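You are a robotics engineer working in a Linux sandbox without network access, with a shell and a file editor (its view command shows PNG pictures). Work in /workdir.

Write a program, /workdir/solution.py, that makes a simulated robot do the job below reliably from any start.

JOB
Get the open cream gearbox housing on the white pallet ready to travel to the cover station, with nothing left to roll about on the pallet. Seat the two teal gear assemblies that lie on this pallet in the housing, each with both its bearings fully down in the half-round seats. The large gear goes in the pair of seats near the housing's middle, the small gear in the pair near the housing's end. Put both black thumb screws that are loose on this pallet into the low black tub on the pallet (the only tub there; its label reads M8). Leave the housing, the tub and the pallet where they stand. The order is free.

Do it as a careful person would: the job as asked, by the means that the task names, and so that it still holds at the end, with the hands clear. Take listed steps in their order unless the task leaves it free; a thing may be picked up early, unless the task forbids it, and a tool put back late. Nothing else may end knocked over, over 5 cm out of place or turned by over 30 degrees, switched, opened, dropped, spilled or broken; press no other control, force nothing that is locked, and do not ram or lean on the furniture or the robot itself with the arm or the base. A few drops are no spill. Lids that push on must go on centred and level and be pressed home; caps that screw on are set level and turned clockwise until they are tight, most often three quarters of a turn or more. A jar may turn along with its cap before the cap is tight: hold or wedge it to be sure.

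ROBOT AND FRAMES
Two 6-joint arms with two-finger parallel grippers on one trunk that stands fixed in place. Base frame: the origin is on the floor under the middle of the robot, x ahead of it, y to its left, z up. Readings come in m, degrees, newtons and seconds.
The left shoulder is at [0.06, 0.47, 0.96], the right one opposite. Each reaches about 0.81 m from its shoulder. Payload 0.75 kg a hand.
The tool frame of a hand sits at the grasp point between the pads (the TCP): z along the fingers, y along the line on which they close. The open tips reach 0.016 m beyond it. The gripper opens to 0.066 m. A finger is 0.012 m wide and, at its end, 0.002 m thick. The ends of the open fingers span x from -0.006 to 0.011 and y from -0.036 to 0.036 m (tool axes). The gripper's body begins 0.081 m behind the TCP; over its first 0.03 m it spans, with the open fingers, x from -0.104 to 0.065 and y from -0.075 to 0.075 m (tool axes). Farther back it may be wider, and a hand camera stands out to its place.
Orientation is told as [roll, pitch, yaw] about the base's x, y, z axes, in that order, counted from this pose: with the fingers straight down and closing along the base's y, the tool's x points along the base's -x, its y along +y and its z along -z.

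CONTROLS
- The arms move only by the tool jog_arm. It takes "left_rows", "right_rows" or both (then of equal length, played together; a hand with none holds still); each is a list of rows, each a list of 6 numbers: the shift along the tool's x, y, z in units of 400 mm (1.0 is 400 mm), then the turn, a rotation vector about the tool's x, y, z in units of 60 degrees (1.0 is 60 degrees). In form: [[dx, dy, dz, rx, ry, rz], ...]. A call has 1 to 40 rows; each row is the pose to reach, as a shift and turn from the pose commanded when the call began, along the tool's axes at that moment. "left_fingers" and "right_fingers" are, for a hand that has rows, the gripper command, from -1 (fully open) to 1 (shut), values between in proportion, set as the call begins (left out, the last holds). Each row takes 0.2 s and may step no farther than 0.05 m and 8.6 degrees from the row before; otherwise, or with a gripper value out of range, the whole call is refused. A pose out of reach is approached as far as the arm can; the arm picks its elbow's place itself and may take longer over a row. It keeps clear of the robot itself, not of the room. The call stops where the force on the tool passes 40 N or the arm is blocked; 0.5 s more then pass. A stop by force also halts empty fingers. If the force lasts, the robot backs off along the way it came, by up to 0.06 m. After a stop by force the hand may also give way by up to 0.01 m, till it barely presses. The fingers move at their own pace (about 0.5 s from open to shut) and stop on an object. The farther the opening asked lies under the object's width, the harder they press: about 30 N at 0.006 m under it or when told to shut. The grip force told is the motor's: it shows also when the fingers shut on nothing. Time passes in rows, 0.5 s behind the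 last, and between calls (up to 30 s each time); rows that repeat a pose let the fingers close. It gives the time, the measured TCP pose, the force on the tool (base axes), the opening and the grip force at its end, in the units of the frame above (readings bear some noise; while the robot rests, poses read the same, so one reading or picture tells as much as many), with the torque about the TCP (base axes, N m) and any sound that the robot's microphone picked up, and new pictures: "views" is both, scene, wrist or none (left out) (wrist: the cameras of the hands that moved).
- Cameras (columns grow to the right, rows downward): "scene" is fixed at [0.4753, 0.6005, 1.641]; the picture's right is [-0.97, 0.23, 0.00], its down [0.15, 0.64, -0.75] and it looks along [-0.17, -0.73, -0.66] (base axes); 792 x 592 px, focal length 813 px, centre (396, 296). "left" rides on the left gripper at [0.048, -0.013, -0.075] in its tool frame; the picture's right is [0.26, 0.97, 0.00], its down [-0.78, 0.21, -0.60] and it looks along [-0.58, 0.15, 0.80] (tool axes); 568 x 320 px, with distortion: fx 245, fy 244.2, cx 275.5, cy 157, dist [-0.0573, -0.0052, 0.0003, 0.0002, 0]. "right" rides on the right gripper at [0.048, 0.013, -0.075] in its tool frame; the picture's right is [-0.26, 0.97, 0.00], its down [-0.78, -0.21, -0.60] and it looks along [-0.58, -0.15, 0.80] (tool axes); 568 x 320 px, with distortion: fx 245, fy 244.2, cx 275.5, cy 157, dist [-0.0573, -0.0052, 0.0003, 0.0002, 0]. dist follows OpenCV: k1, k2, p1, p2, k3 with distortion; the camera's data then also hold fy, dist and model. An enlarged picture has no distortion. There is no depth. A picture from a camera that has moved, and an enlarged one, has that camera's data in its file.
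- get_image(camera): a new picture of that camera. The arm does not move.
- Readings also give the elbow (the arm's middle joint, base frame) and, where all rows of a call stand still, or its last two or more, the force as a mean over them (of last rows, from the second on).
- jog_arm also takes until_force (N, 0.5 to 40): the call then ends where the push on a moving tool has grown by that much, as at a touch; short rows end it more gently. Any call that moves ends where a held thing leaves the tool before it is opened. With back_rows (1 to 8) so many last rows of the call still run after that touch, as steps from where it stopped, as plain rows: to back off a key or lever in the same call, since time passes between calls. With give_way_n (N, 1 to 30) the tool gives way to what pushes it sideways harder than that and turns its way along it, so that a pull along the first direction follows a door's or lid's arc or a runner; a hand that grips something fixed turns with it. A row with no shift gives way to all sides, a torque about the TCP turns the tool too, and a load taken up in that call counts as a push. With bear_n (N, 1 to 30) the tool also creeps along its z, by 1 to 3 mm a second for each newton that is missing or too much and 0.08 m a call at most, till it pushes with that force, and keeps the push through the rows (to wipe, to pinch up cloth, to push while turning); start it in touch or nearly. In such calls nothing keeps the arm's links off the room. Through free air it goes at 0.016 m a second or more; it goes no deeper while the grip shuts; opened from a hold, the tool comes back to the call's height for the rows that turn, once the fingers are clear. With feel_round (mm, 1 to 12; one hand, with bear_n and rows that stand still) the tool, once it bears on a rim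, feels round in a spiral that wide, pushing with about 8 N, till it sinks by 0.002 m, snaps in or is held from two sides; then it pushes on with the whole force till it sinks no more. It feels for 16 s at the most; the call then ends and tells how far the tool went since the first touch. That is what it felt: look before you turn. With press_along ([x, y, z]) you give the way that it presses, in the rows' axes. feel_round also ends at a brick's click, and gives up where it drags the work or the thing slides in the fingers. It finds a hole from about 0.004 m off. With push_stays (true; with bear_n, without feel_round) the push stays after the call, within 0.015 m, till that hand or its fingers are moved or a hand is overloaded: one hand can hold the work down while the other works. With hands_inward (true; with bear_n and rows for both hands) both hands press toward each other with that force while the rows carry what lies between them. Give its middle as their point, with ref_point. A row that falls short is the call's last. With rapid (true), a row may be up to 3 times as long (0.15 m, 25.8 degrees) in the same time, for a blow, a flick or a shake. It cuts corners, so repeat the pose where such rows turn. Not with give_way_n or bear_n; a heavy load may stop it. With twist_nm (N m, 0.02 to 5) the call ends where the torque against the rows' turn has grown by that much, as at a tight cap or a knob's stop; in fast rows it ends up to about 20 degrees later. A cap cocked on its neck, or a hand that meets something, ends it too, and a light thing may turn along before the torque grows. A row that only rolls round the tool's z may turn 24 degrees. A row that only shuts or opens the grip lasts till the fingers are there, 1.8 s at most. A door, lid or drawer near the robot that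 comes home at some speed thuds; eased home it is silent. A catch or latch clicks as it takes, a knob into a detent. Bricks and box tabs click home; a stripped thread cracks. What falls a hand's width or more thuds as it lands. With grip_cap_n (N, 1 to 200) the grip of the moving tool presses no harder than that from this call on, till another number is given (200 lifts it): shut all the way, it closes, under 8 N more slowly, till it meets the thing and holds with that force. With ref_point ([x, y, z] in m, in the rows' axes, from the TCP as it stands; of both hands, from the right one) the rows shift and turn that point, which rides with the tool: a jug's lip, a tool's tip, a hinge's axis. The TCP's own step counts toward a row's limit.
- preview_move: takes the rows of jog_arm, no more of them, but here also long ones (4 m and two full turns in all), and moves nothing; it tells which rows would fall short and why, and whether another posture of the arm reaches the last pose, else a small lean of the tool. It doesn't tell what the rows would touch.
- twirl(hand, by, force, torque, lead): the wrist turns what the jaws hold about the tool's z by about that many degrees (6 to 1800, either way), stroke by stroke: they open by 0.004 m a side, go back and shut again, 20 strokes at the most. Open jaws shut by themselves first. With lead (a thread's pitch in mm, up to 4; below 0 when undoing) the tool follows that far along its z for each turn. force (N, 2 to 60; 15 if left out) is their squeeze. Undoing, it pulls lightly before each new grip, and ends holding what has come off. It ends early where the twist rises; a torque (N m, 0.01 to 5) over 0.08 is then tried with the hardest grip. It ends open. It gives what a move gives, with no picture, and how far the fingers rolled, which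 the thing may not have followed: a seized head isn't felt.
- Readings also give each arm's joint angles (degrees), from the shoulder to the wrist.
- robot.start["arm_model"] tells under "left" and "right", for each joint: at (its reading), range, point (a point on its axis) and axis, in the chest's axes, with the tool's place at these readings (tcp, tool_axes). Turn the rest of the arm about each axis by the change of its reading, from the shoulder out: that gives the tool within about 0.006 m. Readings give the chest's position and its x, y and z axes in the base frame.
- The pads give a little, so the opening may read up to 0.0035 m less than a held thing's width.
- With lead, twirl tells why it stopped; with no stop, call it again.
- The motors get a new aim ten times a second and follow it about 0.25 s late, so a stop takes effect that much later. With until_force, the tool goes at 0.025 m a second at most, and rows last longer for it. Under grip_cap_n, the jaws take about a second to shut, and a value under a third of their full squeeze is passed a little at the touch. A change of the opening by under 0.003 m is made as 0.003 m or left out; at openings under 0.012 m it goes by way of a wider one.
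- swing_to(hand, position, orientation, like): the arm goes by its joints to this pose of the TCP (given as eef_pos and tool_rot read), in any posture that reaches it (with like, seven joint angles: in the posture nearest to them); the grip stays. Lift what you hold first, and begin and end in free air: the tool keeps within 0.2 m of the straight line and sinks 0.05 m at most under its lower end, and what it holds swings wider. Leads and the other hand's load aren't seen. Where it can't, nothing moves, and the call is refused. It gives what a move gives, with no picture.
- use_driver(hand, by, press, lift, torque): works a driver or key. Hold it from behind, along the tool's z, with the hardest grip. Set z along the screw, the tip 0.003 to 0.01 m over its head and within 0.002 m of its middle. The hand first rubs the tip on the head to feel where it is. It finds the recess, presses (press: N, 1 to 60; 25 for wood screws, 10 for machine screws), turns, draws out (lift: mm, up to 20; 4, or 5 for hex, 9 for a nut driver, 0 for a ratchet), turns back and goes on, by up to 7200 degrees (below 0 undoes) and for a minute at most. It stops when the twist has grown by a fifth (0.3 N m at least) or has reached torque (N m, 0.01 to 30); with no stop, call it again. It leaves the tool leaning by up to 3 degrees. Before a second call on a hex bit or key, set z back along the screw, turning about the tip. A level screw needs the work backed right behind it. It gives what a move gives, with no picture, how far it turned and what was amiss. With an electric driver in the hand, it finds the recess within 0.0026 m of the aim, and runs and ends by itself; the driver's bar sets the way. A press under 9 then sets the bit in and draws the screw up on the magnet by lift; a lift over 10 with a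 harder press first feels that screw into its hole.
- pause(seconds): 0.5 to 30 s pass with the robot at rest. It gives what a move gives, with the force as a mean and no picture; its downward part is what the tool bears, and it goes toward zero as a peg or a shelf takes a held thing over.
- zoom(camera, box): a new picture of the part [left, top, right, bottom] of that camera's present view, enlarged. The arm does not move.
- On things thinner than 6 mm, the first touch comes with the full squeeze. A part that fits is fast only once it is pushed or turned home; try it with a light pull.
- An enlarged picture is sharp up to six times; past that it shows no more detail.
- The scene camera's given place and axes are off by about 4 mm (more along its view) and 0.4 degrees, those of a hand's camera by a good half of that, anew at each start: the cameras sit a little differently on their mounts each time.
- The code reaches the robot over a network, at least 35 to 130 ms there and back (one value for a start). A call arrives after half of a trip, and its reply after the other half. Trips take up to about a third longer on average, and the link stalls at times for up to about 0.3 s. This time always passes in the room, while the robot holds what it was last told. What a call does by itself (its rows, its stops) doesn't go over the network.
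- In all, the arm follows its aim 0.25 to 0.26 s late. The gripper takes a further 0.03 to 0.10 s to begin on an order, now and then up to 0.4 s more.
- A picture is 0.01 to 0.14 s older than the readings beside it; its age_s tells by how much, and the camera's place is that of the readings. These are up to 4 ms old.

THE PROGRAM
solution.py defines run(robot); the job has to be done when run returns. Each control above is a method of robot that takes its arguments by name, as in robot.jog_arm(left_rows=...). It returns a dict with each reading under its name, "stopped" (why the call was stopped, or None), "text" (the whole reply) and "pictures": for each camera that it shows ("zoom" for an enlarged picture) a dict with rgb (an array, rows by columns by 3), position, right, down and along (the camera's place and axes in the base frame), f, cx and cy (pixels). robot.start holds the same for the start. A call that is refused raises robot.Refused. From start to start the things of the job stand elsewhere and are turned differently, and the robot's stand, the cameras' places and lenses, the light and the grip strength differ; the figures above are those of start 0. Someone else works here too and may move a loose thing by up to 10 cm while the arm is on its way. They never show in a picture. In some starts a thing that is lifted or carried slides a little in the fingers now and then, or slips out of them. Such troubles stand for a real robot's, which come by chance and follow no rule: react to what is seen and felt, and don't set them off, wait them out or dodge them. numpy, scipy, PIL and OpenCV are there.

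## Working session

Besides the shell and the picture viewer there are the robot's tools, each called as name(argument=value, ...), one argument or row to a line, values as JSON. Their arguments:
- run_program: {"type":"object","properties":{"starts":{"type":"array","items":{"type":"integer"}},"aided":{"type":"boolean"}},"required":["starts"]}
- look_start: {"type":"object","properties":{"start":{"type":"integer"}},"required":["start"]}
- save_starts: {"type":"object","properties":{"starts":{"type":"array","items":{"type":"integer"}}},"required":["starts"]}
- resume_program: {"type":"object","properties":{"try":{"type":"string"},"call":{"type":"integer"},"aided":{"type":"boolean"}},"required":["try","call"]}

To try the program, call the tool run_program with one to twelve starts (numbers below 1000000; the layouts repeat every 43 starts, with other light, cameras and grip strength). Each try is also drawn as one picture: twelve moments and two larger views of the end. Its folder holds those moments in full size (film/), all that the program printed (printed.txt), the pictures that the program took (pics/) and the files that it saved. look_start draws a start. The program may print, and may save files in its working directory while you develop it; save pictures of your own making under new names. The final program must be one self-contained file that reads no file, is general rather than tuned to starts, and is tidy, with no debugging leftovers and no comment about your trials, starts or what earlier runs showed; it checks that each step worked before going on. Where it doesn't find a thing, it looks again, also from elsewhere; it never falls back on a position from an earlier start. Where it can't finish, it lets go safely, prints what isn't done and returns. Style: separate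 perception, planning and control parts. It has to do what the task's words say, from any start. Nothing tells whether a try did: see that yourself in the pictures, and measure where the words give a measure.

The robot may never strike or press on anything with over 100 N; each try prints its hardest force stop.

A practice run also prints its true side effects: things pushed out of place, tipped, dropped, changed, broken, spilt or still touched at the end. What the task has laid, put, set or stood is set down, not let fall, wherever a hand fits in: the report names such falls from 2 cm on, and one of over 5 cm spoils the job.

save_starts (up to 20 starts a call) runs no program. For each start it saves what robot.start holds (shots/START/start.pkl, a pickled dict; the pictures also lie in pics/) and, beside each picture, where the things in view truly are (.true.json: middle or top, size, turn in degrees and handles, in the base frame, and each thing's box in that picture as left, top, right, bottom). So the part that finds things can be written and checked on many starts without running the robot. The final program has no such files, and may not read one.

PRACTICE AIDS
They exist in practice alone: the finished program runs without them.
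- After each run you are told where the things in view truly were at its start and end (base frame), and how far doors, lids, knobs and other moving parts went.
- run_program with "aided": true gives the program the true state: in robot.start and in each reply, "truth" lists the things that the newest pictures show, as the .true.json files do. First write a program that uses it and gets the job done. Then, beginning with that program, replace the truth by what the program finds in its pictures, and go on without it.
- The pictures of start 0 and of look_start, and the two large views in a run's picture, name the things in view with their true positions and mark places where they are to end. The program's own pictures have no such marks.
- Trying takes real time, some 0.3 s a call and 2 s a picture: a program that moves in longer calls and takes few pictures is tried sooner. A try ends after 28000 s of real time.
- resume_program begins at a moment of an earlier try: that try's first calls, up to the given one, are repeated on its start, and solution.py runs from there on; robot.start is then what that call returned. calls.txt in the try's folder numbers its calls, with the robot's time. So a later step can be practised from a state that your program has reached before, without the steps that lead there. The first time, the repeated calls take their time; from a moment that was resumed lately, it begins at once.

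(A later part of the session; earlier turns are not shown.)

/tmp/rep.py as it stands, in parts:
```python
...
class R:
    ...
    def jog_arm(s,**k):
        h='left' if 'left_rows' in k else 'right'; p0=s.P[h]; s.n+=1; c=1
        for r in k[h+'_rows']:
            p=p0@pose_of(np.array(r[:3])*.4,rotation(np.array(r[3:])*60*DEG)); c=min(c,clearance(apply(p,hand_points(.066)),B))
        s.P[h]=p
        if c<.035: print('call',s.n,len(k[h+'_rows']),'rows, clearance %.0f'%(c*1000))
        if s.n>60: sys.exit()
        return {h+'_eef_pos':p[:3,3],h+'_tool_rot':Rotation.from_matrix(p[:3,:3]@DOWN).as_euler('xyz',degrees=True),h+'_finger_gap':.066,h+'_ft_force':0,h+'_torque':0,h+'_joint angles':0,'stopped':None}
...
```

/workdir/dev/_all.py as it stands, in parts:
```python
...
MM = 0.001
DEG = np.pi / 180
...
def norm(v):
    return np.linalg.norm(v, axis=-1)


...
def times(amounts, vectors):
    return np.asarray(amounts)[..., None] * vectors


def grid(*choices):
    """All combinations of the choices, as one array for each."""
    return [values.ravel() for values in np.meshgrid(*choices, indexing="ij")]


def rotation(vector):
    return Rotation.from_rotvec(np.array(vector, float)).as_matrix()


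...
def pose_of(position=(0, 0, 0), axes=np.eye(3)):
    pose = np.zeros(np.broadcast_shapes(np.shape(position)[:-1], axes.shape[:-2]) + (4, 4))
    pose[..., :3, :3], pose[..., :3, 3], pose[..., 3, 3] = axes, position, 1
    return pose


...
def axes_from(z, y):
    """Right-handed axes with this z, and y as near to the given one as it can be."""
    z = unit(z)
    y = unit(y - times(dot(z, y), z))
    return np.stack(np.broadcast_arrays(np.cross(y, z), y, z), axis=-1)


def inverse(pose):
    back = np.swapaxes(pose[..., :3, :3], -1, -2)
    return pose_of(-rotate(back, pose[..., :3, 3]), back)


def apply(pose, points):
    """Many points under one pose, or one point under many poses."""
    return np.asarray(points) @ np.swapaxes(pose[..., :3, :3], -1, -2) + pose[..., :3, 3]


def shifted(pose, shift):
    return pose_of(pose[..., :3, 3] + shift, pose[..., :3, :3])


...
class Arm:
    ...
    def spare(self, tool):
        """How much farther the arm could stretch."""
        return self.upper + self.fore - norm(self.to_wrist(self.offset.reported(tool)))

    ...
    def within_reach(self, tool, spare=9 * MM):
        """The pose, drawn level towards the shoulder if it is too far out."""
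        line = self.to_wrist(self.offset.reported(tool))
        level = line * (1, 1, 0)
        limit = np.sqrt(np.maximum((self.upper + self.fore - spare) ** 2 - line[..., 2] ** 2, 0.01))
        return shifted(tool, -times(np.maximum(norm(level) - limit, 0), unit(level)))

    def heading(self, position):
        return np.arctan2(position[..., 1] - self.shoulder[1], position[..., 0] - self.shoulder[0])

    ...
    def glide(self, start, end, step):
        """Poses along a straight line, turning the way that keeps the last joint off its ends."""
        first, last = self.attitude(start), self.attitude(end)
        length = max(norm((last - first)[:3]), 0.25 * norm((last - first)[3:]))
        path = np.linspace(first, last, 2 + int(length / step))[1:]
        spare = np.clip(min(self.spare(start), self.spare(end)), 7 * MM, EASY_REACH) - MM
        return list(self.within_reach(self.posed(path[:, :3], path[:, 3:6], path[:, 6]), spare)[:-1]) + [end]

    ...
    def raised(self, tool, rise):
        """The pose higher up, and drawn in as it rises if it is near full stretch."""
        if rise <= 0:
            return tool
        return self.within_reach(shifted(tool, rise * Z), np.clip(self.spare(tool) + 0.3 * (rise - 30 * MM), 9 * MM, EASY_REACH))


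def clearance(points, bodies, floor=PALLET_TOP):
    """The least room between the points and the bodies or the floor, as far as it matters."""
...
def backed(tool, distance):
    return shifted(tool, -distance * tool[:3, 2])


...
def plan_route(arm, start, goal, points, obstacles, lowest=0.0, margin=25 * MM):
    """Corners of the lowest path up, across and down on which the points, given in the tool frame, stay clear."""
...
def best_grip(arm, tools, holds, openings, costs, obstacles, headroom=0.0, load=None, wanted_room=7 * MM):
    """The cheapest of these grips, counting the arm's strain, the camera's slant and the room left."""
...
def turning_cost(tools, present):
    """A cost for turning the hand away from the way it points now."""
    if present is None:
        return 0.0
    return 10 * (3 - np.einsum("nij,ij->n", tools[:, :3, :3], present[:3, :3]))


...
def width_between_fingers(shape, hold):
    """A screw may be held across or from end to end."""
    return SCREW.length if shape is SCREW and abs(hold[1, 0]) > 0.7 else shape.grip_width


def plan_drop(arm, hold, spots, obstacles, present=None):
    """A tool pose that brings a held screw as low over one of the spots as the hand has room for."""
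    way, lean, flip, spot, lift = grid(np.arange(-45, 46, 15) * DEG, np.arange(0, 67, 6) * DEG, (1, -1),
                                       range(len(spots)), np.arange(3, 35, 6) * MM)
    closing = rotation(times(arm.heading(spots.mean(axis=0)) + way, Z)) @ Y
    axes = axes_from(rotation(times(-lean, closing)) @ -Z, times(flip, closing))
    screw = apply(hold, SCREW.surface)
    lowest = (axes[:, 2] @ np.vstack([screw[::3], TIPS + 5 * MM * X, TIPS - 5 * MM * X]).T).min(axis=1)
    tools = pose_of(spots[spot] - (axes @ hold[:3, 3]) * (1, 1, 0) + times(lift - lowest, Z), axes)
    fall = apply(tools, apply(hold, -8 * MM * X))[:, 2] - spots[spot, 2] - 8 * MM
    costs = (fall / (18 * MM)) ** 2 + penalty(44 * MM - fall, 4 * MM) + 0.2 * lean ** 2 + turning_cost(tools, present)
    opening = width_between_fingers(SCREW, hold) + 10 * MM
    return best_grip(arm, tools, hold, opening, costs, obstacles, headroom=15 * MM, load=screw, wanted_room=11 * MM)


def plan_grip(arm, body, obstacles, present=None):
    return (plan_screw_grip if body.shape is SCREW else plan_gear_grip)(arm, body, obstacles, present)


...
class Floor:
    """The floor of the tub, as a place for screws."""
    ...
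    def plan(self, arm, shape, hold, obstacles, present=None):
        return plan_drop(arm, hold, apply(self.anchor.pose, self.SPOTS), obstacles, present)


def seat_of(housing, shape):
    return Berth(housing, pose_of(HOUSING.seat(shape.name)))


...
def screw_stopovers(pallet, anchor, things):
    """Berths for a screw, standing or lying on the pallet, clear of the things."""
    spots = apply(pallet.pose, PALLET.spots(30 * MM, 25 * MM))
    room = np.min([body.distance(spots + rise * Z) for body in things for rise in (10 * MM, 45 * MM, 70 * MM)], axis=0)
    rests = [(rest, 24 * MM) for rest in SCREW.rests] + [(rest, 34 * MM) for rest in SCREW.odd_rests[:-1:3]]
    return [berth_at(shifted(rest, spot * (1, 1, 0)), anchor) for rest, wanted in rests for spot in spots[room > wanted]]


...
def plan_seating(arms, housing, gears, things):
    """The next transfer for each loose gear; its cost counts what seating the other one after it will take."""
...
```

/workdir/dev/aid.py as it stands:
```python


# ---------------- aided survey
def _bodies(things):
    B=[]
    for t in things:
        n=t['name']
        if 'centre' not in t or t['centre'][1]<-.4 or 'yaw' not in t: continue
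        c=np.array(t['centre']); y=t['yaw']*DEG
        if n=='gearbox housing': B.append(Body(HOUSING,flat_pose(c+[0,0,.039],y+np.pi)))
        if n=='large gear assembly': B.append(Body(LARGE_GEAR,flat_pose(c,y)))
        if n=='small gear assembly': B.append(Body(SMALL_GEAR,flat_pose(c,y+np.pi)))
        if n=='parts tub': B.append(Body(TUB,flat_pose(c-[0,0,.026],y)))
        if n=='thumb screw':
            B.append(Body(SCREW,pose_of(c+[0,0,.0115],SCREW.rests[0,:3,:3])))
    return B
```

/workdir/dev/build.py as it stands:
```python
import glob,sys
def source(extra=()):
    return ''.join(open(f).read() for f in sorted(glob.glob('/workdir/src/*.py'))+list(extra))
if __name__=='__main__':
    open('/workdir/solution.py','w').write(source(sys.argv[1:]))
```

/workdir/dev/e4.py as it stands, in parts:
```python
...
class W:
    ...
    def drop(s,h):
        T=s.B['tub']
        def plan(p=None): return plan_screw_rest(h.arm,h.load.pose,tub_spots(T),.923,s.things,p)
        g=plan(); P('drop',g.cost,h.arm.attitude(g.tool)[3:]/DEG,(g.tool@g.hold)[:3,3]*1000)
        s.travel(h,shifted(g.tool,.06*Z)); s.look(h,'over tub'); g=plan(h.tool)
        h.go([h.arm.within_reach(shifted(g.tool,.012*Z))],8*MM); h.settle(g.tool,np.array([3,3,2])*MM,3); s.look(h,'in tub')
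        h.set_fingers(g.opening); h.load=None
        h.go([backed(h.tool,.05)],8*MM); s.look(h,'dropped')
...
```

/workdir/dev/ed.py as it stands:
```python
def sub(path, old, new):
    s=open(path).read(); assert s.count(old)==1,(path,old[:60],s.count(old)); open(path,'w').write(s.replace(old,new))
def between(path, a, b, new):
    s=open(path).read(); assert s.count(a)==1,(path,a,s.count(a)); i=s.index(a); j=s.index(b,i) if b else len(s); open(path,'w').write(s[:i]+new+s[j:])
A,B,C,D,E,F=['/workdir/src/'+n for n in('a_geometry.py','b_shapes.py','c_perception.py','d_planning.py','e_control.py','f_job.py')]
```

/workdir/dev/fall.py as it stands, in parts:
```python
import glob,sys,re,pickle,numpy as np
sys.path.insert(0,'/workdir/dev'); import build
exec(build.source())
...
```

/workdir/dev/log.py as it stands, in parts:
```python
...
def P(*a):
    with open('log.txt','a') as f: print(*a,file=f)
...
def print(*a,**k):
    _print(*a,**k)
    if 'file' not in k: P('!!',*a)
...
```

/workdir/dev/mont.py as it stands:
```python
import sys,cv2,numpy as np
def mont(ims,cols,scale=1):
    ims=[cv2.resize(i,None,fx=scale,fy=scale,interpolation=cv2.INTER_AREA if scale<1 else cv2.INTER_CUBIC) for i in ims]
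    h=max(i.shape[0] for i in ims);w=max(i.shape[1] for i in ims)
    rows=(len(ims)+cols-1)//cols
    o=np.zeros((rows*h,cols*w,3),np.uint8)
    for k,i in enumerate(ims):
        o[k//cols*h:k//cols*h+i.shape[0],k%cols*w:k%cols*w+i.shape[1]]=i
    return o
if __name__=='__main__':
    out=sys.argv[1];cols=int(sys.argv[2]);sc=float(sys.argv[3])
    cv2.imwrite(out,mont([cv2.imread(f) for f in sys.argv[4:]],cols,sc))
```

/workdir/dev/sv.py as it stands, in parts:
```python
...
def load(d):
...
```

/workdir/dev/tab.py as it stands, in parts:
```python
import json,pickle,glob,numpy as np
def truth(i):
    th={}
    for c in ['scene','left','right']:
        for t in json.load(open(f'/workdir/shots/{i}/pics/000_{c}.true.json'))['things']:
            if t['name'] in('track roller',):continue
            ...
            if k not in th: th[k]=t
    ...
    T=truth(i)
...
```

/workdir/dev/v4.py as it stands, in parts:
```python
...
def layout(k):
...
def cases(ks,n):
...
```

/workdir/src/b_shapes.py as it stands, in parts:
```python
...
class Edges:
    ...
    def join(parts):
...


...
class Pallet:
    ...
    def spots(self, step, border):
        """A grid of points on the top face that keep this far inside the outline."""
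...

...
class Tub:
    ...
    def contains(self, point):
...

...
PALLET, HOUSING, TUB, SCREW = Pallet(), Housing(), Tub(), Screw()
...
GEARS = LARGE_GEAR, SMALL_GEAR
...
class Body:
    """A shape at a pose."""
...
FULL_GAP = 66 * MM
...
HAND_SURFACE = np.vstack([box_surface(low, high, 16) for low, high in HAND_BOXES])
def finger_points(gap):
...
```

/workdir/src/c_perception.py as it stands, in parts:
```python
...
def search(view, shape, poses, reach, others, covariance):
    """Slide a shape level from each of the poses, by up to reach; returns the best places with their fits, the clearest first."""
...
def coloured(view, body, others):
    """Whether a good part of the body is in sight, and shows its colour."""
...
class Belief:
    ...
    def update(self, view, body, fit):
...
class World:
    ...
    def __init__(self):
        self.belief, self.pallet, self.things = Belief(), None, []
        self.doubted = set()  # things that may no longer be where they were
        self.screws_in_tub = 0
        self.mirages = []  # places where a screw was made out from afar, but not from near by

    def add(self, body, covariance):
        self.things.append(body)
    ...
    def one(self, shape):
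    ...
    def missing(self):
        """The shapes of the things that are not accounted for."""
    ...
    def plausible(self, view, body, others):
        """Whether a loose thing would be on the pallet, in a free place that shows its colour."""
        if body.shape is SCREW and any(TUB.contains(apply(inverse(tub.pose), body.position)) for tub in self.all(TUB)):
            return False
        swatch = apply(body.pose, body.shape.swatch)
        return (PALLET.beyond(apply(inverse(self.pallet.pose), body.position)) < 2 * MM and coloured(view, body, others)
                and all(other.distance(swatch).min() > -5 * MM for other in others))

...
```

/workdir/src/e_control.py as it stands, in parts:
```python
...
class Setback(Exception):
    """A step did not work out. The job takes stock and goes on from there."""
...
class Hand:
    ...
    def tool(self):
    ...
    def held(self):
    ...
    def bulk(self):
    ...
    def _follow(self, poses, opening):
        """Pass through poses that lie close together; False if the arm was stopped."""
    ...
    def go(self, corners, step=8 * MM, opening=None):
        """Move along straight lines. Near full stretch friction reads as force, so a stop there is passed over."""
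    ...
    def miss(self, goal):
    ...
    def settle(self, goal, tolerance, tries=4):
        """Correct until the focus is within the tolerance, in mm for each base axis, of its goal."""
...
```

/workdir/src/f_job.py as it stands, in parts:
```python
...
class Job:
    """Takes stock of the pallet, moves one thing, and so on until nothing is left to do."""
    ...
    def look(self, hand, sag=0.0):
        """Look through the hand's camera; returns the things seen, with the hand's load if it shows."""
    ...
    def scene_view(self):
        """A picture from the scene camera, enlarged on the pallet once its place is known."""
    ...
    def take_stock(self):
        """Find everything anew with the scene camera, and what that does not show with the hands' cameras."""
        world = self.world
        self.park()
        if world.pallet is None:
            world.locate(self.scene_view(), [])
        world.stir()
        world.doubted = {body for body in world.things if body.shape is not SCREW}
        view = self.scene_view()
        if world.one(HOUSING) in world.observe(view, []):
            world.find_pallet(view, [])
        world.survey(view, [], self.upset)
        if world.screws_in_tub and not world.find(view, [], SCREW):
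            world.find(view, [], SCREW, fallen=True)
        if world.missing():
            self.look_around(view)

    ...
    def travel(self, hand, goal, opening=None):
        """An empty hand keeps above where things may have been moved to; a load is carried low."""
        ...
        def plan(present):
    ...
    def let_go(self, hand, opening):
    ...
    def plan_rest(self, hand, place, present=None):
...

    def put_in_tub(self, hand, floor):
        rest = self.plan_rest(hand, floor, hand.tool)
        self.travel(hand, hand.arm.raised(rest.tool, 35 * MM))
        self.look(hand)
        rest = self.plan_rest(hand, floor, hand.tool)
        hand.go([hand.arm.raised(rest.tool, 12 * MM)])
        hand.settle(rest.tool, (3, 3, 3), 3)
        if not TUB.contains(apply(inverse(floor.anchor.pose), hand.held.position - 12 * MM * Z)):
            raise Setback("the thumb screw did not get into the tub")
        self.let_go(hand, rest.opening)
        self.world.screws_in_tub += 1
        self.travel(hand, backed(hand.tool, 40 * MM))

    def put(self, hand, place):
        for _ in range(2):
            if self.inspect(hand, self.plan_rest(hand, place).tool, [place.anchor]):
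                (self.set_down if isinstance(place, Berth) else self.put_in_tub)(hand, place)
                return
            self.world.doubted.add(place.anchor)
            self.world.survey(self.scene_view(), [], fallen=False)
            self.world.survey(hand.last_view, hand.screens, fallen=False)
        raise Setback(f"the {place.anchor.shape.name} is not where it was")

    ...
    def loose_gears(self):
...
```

```bash
cd /workdir && python dev/mont.py /tmp/m.png 3 0.6 runs/025_start22/v23.jpg runs/025_start22/v24.jpg runs/025_start22/v25.jpg; grep -B16 '^== take small' runs/025_start22/log.txt | cut -c1-200
```

```text
  rest 14.9 [-38.4 -38.    0.   -1. ] [589.5 -47.1 966.3] sp25 
  mv 16 miss [-0.4 -0.   8.6] 0.6deg |F|24 sp36 gap 16.3
look 21 t188 *thumb 0.86/48 [ 0.   0.1 -1.1] | tub 0.88/102 [ 1.5  0.6 -1.5]  off [-4.1 -0.4 -2.5  3.7 -0.9 -0.9]  0.2s
  rest 14.6 [-38.4 -38.    0.   -1. ] [589.2 -47.  966.3] sp24 
  mv  9 miss [-1.1  0.2 -3.5] 0.3deg |F|17 sp27 gap 16.3
look 22 t192 *thumb 0.87/45 [ 0.6 -0.9 -0.2] | tub 0.96/120 [ 0.7 -0.1  1. ]  off [-5.9 -1.4 -3.8  3.7 -0.9 -1.2]  0.2s
  rest 14.7 [-42.7 -42.2   0.   -0.4] [597.2 -65.5 966.4] sp22 
  mv  5 miss [ 0.   1.4 -8. ] 1.0deg |F|33 sp20 gap 16.3
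  mv  1 miss [ 1.7 -0.3  2.6] 0.9deg |F|20 sp21 gap 16.3
  mv  2 miss [-0.4  0.2 -0.7] 0.1deg |F|17 sp18 gap 28.2
  mv  7 miss [ 0.5 -1.  -4.8] 0.1deg |F|26 sp47 gap 28.2
  mv 36 miss [-1.5 -0.7  1.6] 0.6deg |F|11 sp186 gap 28.2
  confirm [ 0.   0.1  0.1  0.1 -0.1  0. ] lag [ 0.3 -0.2 -0.4  0.   0.   0.1] t211.9
find thumb screw  False 0.60/42 0.60/37 0.49/41  0.7s
find thumb screw fallen False 0.75/62 0.69/57 0.64/55  2.7s
scene 23 t212 housi 0.98/549 [ 2.5  5.2 -0.2] | tub 0.75/139 [-0.5 -1.6  0.1] | large 0.84/309 [-0.4 -4.4 -0.2] | small 0.81/217 [-0.6 -2.1 -0.1] missing []
== take small gear left t212
```

```bash
cd /workdir && cat dev/v4.py | head -40; grep -n "def " dev/lib.py
```

```text
from lib import *
from tab import truth
rng=np.random.default_rng(1); res=[]
def layout(k):
    B=bodies_from_truth(truth(k))
    return B,('small' in B) and Body(PALLET,pose_of(B['small'].position*(1,1,0)+[.05,-.135,.92]))
def cases(ks,n):
  for k in ks:
    B,pal=layout(k); others=[v for kk,v in B.items() if kk!='screws']
    if len(others)<4 or not B['screws']: continue
    m=0
    while m<n:
        s0=B['screws'][rng.integers(len(B['screws']))].position; a=rng.uniform(0,6.3)
        p=s0*(1,1,0)+rng.uniform(.03,.11)*np.array([np.cos(a),np.sin(a),0])
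        b=Body(SCREW,shifted(lying(9*MM,[rng.uniform(0,360)])[0],p)); pts=apply(b.pose,SCREW.surface)
        room=min(o.distance(pts).min() for o in others)
        if PALLET.beyond(apply(inverse(pal.pose),pts)).max()>0 or room<0: continue
        m+=1; yield k,b,others,room,B,pal
if __name__=='__main__':
  t0=time.time()
  for k,b,others,room,B,pal in cases(range(0,32),6):
    c=[]
    for obs in (others,[B['housing'],B['tub']]+[Body(g,seat_of(B['housing'],g).pose) for g in GEARS]):
        T=[Transfer(a,b,Floor(B['tub']),obs) for a in ARMS.values()]; gs=[plan_grip(a,b,obs) for a in ARMS.values()]
        c+=[min([g.cost for g in gs if g]+[99]),min([t.cost for t in T]+[99])]
    res.append((room*1000,*c))
    if min(c[1],c[3])>30: print(k,'room %.0f'%(room*1000),'pos',b.position[:2]*1000,'rel H',apply(inverse(B['housing'].pose),b.position)[:2]*1000,'axis %.0f'%(yaw_of(b.pose)/DEG),np.round(c))
  res=np.array(res); print(time.time()-t0,len(res))
  for lo,hi in((0,5),(5,10),(10,20),(20,30),(30,45),(45,200)):
    r=res[(res[:,0]>=lo)&(res[:,0]<hi)]; print(lo,hi,np.sort(np.minimum(r[:,1],r[:,3])).round())
6:def loadpic(p):
9:def canvas(view,s=1): return cv2.resize(view.rgb[...,::-1],None,fx=s,fy=s,interpolation=cv2.INTER_CUBIC)
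10:def draw(im,view,body,others=(),col=None):
18:def label(im,t,y=16): cv2.putText(im,t,(4,y),0,.5,(0,0,0),3); cv2.putText(im,t,(4,y),0,.5,(0,255,255),1); return im
20:def bodies_from_truth(things):
32:def allb(B): return [v for k,v in B.items() if k!='screws']+B['screws']
34:def recview(r):
```

```bash
cd /workdir && cat > dev/x1.py <<'EOF'
# drop study: free fall and room for standing and fallen screws
from v4 import *
rng=np.random.default_rng(3); rows=[]; t0=time.time()
def report(k,b,others,B,kind):
    T=[]
    for a in ARMS.values():
        g=plan_grip(a,b,others); r=g and Floor(B['tub']).plan(a,SCREW,g.hold,others)
        if r: T.append((g.cost+r.cost,a,g,r))
    if not T: rows.append((kind,99,99,99,0,0,0)); return
    c,a,g,r=min(T,key=lambda t:t[0])
    free=apply(r.tool@r.hold,SCREW.surface)[:,2].min()-.923; com=apply(r.tool@r.hold,-8*MM*X)[2]-.923-.008
    room=min(clearance(apply(r.tool,finger_points(r.opening)),others,0),clearance(apply(r.tool,HAND_SURFACE),others))
    rows.append((kind,c,free*1000,com*1000,room*1000,a.spare(r.tool)*1000,np.degrees(np.arccos(-r.tool[2,2]))))
for k in range(32):
    B,pal=layout(k); others=[v for kk,v in B.items() if kk!='screws']
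    if len(others)<4: continue
    for b in B['screws']: report(k,b,others,B,0)
for k,b,others,room,B,pal in cases(range(32),2):
    if room>.015:
        report(k,b,others,B,1); report(k,Body(SCREW,shifted(SCREW.odd_rests[-1],b.position*(1,1,0))),others,B,2)
rows=np.array(rows)
for kind in range(3):
    r=rows[(rows[:,0]==kind)&(rows[:,1]<30)]; print(['standing','lying','upside'][kind],len(r),'of',(rows[:,0]==kind).sum(),'free>20:',(r[:,2]>20).sum())
    for i,n in enumerate(['cost','free','com','room','spare','lean']): print('   ',n,np.percentile(r[:,i+1],[0,10,50,75,90,100]).round(1),end='')
    print()
print(time.time()-t0)
EOF
cd dev && python x1.py
```

```text
standing 63 of 64 free>20: 17
    cost [ 3.2  3.6  4.9  7.7  9.9 12. ]    free [ 7.9  8.5  9.  20.6 27.  32.5]    com [11.9 20.3 21.7 31.5 37.3 39.7]    room [ 5.   7.4 10.  11.9 13.2 15.4]    spare [19.5 22.3 31.  35.9 40.  50.9]    lean [12. 30. 42. 45. 48. 54.]
lying 25 of 25 free>20: 14
    cost [ 5.2  6.7 10.  12.2 16.4 27.7]    free [ 8.   8.6 20.7 26.7 32.  32.5]    com [ 9.3 16.2 27.5 33.5 37.5 39.5]    room [ 2.9  5.6  7.9 10.3 11.7 13.6]    spare [21.4 22.7 28.9 31.3 38.7 50.6]    lean [24. 30. 42. 48. 54. 60.]
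upside 25 of 25 free>20: 18
    cost [ 6.6  6.9  8.9 12.6 14.  29.2]    free [ 9.  14.  21.  27.  32.5 33. ]    com [16.1 18.3 28.7 33.5 36.  39.1]    room [ 3.1  6.   8.7  9.7 10.7 11.3]    spare [15.8 19.1 28.9 31.8 32.9 38.9]    lean [24.  36.  42.  48.  51.6 54. ]
271.8826036453247
```

```bash
cd /workdir && cat > /tmp/e.py <<'EOF'
import sys; sys.path.insert(0,'/workdir/dev')
from ed import *
between(D,"def plan_drop(","def plan_grip(",'''def plan_drop(arm, hold, spots, obstacles, present=None):
    """A tool pose that brings a held screw as low over one of the spots as the hand has room for."""
    way, lean, flip, spot, lift = grid(np.arange(-45, 46, 15) * DEG, np.arange(0, 67, 6) * DEG, (1, -1),
                                       range(len(spots)), np.arange(4, 32, 4.5) * MM)
    closing = rotation(times(arm.heading(spots.mean(axis=0)) + way, Z)) @ Y
    axes = axes_from(rotation(times(-lean, closing)) @ -Z, times(flip, closing))
    screw = apply(hold, SCREW.surface)
    lowest = (axes[:, 2] @ screw[::3].T).min(axis=1)
    tools = pose_of(spots[spot] - (axes @ hold[:3, 3]) * (1, 1, 0) + times(lift - lowest, Z), axes)
    knob = apply(tools, hold[:3, 3])[:, 2] - spots[spot, 2]
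    costs = (lift / (12 * MM)) ** 2 + (knob / (50 * MM)) ** 2 + 0.2 * lean ** 2 + turning_cost(tools, present)
    opening = width_between_fingers(SCREW, hold) + 10 * MM
    return best_grip(arm, tools, hold, opening, costs, obstacles, headroom=15 * MM, load=screw, wanted_room=11 * MM)


''')
between(F,"    def put_in_tub(","    def put(self",'''    def put_in_tub(self, hand, floor):
        """A hand that has sunk a little too deep is left there, as it might jump when raised."""
        rest = self.plan_rest(hand, floor, hand.tool)
        self.travel(hand, hand.arm.raised(rest.tool, 35 * MM))
        self.look(hand)
        rest = self.plan_rest(hand, floor, hand.tool)
        hand.go([hand.arm.raised(rest.tool, 12 * MM)])
        for _ in range(5):
            hand.settle(shifted(rest.tool, -np.clip(hand.miss(rest.tool)[2], 0, 5 * MM) * Z), (3, 3, 2.5), 1)
        if not floor.is_close_below(hand.held):
            raise Setback("the thumb screw did not get down into the tub")
        self.let_go(hand, rest.opening)
        self.world.screws_in_tub += 1
        self.travel(hand, backed(hand.tool, 40 * MM))

''')
sub(D,"""        return plan_drop(arm, hold, apply(self.anchor.pose, self.SPOTS), obstacles, present)
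""","""        return plan_drop(arm, hold, apply(self.anchor.pose, self.SPOTS), obstacles, present)

    def is_close_below(self, screw):
        points = apply(inverse(self.anchor.pose) @ screw.pose, SCREW.surface)
        return TUB.contains(points.mean(axis=0) * (1, 1, 0)) and points[:, 2].min() < TUB.floor + 38 * MM
""")
EOF
python /tmp/e.py; cd dev && python x1.py
```

```text
standing 64 of 64 free>20: 16
    cost [ 2.8  3.2  4.6  8.2 11.3 22.8]    free [ 4.   7.9  8.5 18.4 26.1 30.4]    com [16.6 19.8 21.1 30.7 38.4 42.8]    room [ 3.2  7.1  9.2 11.  13.  15.4]    spare [18.6 20.9 31.3 36.9 47.3 57.3]    lean [24.  30.  42.  43.5 48.  60. ]
lying 24 of 25 free>20: 9
    cost [ 5.1  7.2 10.7 13.  18.7 22. ]    free [ 7.5  8.  12.9 22.9 30.  30.8]    com [ 8.8 14.3 25.2 30.  37.8 43.5]    room [ 4.5  6.2  8.   9.8 11.5 13.2]    spare [15.4 19.6 26.  30.5 31.2 39.7]    lean [24.  27.6 42.  48.  48.  60. ]
upside 24 of 25 free>20: 10
    cost [ 6.3  7.   9.4 14.4 15.8 22.2]    free [ 4.   7.9 17.1 27.4 30.9 31. ]    com [11.2 15.4 24.7 31.8 35.9 39.1]    room [ 4.5  6.2  7.5  8.9  9.8 10.1]    spare [16.6 18.3 24.5 27.4 31.9 33.8]    lean [24.  31.8 42.  42.  52.2 54. ]
286.89957332611084
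```

```bash
cd /workdir && grep -l "slipped" runs/*/printed.txt runs/*/log.txt 2>/dev/null; grep -v '^  mv\|^  settled\|^  confirm' runs/025_start29/log.txt | cut -c1-150 | grep -B4 -A3 '^!! Setback'; echo; grep -h '\*\*' runs/02[345]_*/log.txt | cut -c1-120 | head
```

```text
runs/022_start2/printed.txt
runs/022_start2/log.txt
look 2 t50 housi 0.97/31 [0.2 0.2 0.2] | thumb 1.00/54 [ 0.5  1.5 -0.9] | thumb 0.95/75 [-0.7 -3.6 -0.5]  off [-1.6  8.8 -1.9  4.5 -2.7 -1.9]  0.4s
look 3 t53 -thumb 0.00/0 [0. 0. 0.] | thumb 0.95/79 [-0.7 -0.9 -0.3]  off [-1.8  8.9 -1.9  4.5 -2.6 -2.3]  0.3s
find thumb screw  False 0.46/26 0.00/0 0.00/0  0.5s
find thumb screw fallen True 0.94/82 0.80/68 0.71/60 [308.2  -8.5 925. ] 1.3s
!! Setback: the thumb screw is not where it was.
scene 4 t69 housi 0.97/538 [-0.2 -0.2 -0.3] | tub 0.93/188 [-0.1 -0.   0.4] | large 0.73/245 [-0.1  0.1  0.2] | small 0.77/166 [ 0.   0.1 -0.2] | thum
== take thumb screw right t69
look 5 t95 housi 0.92/461 [ 8.5 -1.1 -7.4] | small 0.87/124 [-0.1  0.3 -0.1] | thumb 0.96/51 [-0.1 -0.4 -0.1]  off [-8.1  0.4  6.9  0.7  0.2 -1.9]  0.
--
scene 22 t240 housi 0.97/537 [ 0.  -0.1 -0.2] | tub 0.93/187 [-0.2 -0.   0.2] | large 0.70/233 [-0.1  0.   0. ] | small 0.78/168 [-0.1  0.1 -0.1] miss
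== take thumb screw left t240
look 23 t254 housi 0.94/167 [-2.2 -1.5  1.1] | tub 0.78/127 [1.4 0.9 0.7] | large 0.76/69 [ 1.2 -0.4  0.2]  off [ -5.9   3.6 -13.2   4.6  -1.1  -2. ] 
look 24 t259 large 0.66/91 [-0.9  0.1 -0.8] | -thumb 0.47/41 [-0.9  2.4 -0.7]  off [ -8.5   1.3 -11.9   4.   -0.1  -2.7]  0.2s
!! Setback: the thumb screw is not where it was.
find thumb screw  False 0.64/28 0.48/15 0.00/0  0.7s
find thumb screw fallen True 0.80/55 0.57/48 0.52/45 [661.4 179.6 929. ] 3.0s
scene 25 t270 housi 0.97/538 [ 0.4  0.3 -0.1] | tub 0.92/186 [-0.2 -0.5  0.2] | large 0.70/235 [-0.3  0.1  0. ] | small 0.79/169 [ 0.   0.  -0.1] miss
== take thumb screw left t270
look 26 t284 housi 0.89/156 [-0.2 -0.4  1. ] | tub 0.80/133 [1.5 0.8 1.1] | large 0.70/73 [ 0.7 -0.5  0.2]  off [ -6.4   4.2 -13.9   4.4  -1.1  -1.8] 
look 27 t289 large 0.63/88 [-0.3  0.1 -1.1] | -thumb 0.48/42 [-0.9  1.2 -0.4]  off [ -9.1   1.9 -12.5   3.8  -0.1  -2.5]  0.2s
!! Setback: the thumb screw is not where it was.
find thumb screw  False 0.60/27 0.48/15 0.00/0  0.7s
find thumb screw fallen False 0.79/55 0.60/43 0.53/44  3.1s
scene 28 t301 housi 0.97/536 [ 0.3  0.2 -0.1] | tub 0.92/185 [-0.2 -0.5  0.1] | large 0.71/238 [-0.2 -0.1  0. ] | small 0.79/169 [ 0.   0.  -0.1] miss
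```

```bash
cd /workdir && cat > /tmp/e.py <<'EOF'
import sys; sys.path.insert(0,'/workdir/dev')
from ed import *
sub(C,"""        self.mirages = []  # places where a screw was made out from afar, but not from near by
""","""        self.mirages = []  # places where a screw was made out from afar, but not from near by
        self.backdrop = None  # the scene as it was first seen
""")
sub(C,"""        swatch = apply(body.pose, body.shape.swatch)
        return (PALLET""","""        if body.shape not in self.missing() and coloured(self.backdrop, body, []):  # one more must be new to the scene
            return False
        swatch = apply(body.pose, body.shape.swatch)
        return (PALLET""")
sub(F,"""        view = self.scene_view()
        if world.one(HOUSING) in""","""        view = self.scene_view()
        world.backdrop = world.backdrop or view
        if world.one(HOUSING) in""")
EOF
python /tmp/e.py; python - <<'EOF'
import glob,re,numpy as np
for d in sorted(glob.glob('/workdir/runs/02[345]_*')):
    out=[];step='';k=0
    for l in open(d+'/log.txt'):
        if l.startswith('=='): step=l.split()[1]; k=0 if step=='take' else k
        m=re.search(r'(-?)\*(\w+) (\S+) \[(.*?)\]',l)
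        if l.startswith('look') and m:
            k+=1; v=np.array(m.group(4).split(),float)
            if m.group(1) or (np.linalg.norm(v)>2.5 and k>1): out.append('%s#%s %s%s %s %s'%(step[:3],l.split()[1],m.group(1),m.group(2),m.group(3),v.round().astype(int)))
    if out: print(d[-9:],' | '.join(out))
EOF
```

```text
3_start10 put#7 -thumb 0.74/26 [0 0 0] | put#8 -thumb 0.79/27 [-2 -1  1] | put#17 -thumb 0.81/25 [0 1 0] | put#25 large 0.75/152 [ 0  1 -2] | set#26 large 0.80/126 [ 0  4 -4]
3_start14 tak#6 -thumb 0.79/26 [1 0 0] | put#9 -thumb 0.37/19 [ 0 10  5] | put#22 thumb 0.84/63 [3 2 0] | put#23 thumb 0.92/68 [ 2  3 -2]
3_start17 put#8 -thumb 0.67/28 [-3 -1  0] | put#9 -thumb 0.60/21 [ 1 -2 -1] | put#17 -thumb 0.44/14 [ 0 -4 -1] | put#18 -thumb 0.63/22 [0 0 0]
3_start30 put#9 thumb 0.97/30 [ 0  0 -4] | tak#29 thumb 0.80/59 [-3  1  0] | put#52 large 0.74/134 [ 0  2 -4]
23_start6 put#9 -thumb 0.44/14 [ 0 -1  0] | put#17 -thumb 0.56/19 [0 0 0] | put#18 -thumb 0.66/23 [0 1 2] | set#42 large 0.68/150 [0 2 2] | set#46 large 0.72/144 [ 0 -1 -3]
23_start9 put#8 -thumb 0.38/16 [0 0 0] | put#9 -thumb 0.43/18 [0 0 0]
4_start11 put#28 large 0.80/164 [ 0  1 -2]
4_start16 put#8 -thumb 0.44/12 [-7  4  1] | put#16 -thumb 0.20/8 [-3  2  2] | put#17 -thumb 0.70/23 [ 0 -1  1]
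4_start18 put#8 -thumb 0.71/25 [-2  2  1] | put#9 -thumb 0.78/25 [ 1  0 -2]
4_start19 put#9 thumb 0.79/30 [-3 -2  2] | put#10 -thumb 0.42/21 [-4 -4 -5] | put#18 -thumb 0.39/11 [-8 -2  0] | put#19 -thumb 0.79/26 [0 0 1]
4_start26 put#8 -thumb 0.24/9 [ 6 -4  3] | put#17 -thumb 0.75/24 [ 0  0 -2]
4_start27 put#7 -thumb 0.45/15 [0 0 0] | put#16 -thumb 0.63/26 [0 0 0]
24_start5 put#11 -thumb 0.75/27 [ 0  1 -3] | put#12 -thumb 0.49/17 [ 1  1 -2] | set#31 small 0.66/151 [ 1  2 -2] | set#44 large 0.72/150 [ 0  1 -4]
5_start21 tak#14 -thumb 0.64/21 [1 1 0] | tak#15 thumb 0.85/28 [ 1  1 -4] | put#16 -thumb 0.23/10 [-4 -1  0] | put#17 -thumb 0.77/24 [ 0  1 -2] | put#25 small 0.71/159 [ 0  0 -3] | put#38 large 0.62/133 [ 1  2 -2]
5_start22 put#30 small 0.71/162 [ 0  1 -3] | set#48 large 0.57/129 [-1 -1 -3]
5_start23 put#8 -thumb 0.41/14 [0 0 2]
5_start24 put#13 thumb 0.97/30 [ 2 -1 -1]
5_start25 put#40 large 0.63/112 [ 0  1 -6]
5_start28 put#7 -thumb 0.53/18 [ 1 -3 -2] | put#8 -thumb 0.56/19 [ 1 -3 -2]
5_start29 tak#19 thumb 0.94/60 [1 2 1] | put#20 thumb 0.76/52 [ 3 -1  1] | tak#47 large 0.65/155 [-1 -2 -3] | put#48 large 0.66/152 [2 0 3]
5_start31 put#7 thumb 0.87/27 [ 1  1 -2] | put#16 -thumb 0.70/26 [1 1 1] | put#17 -thumb 0.31/12 [1 1 0] | put#38 large 0.65/132 [ 0  2 -5]
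```

```bash
cd /workdir && cat > dev/drop.py <<'EOF'

# ---------------- dev: lose a gear on the way
_travel=Job.travel; DROP={}
def _drop_travel(self,hand,goal,opening=None):
    if not DROP:
        rng=np.random.default_rng(int(abs(self.robot.start['pictures']['scene']['position'][0])*1e5)+SEED); DROP.update(shape=GEARS[rng.integers(2)],share=rng.uniform(0.05,1),done=False)
    if hand.load and hand.load.shape is DROP['shape'] and not DROP['done'] and norm(hand.miss(goal))>.08:
        DROP['done']=True
        corners=plan_route(hand.arm,hand.tool,hand.arm.within_reach(goal),hand.bulk.points,self.world.things)
        path=[p for a,b in zip([hand.tool]+corners,corners) for p in hand.arm.glide(a,b,.022)]
        hand._follow(path[:1+int(DROP['share']*len(path))],None)
        P('DROP',hand.load.shape.name,'share %.2f'%DROP['share'],hand.held.position*1000)
        for f in (1-2*(hand.gap+.008)/FULL_GAP,1):
            self.robot.jog_arm(**{hand.name+'_rows':[[0]*6]*3,hand.name+'_fingers':f})
    _travel(self,hand,goal,opening)
Job.travel=_drop_travel
_next=Job.next_transfer
def _gears_only(self):
    w=self.world
    if not (w.one(HOUSING) and w.pallet): return None
    T=plan_seating([h.arm for h in self.hands],w.one(HOUSING),self.loose_gears(),w.things)
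    P('transfers',[(t.body.shape.name,t.arm.name,round(float(t.cost),1)) for t in T])
    return min((t for t in T if np.isfinite(t.cost)),key=lambda t:t.cost,default=None)
Job.next_transfer=_gears_only
SEED=0
EOF
python dev/build.py dev/log.py dev/aid.py dev/drop.py && python -c "import solution" && echo ok
```

```text
ok
```

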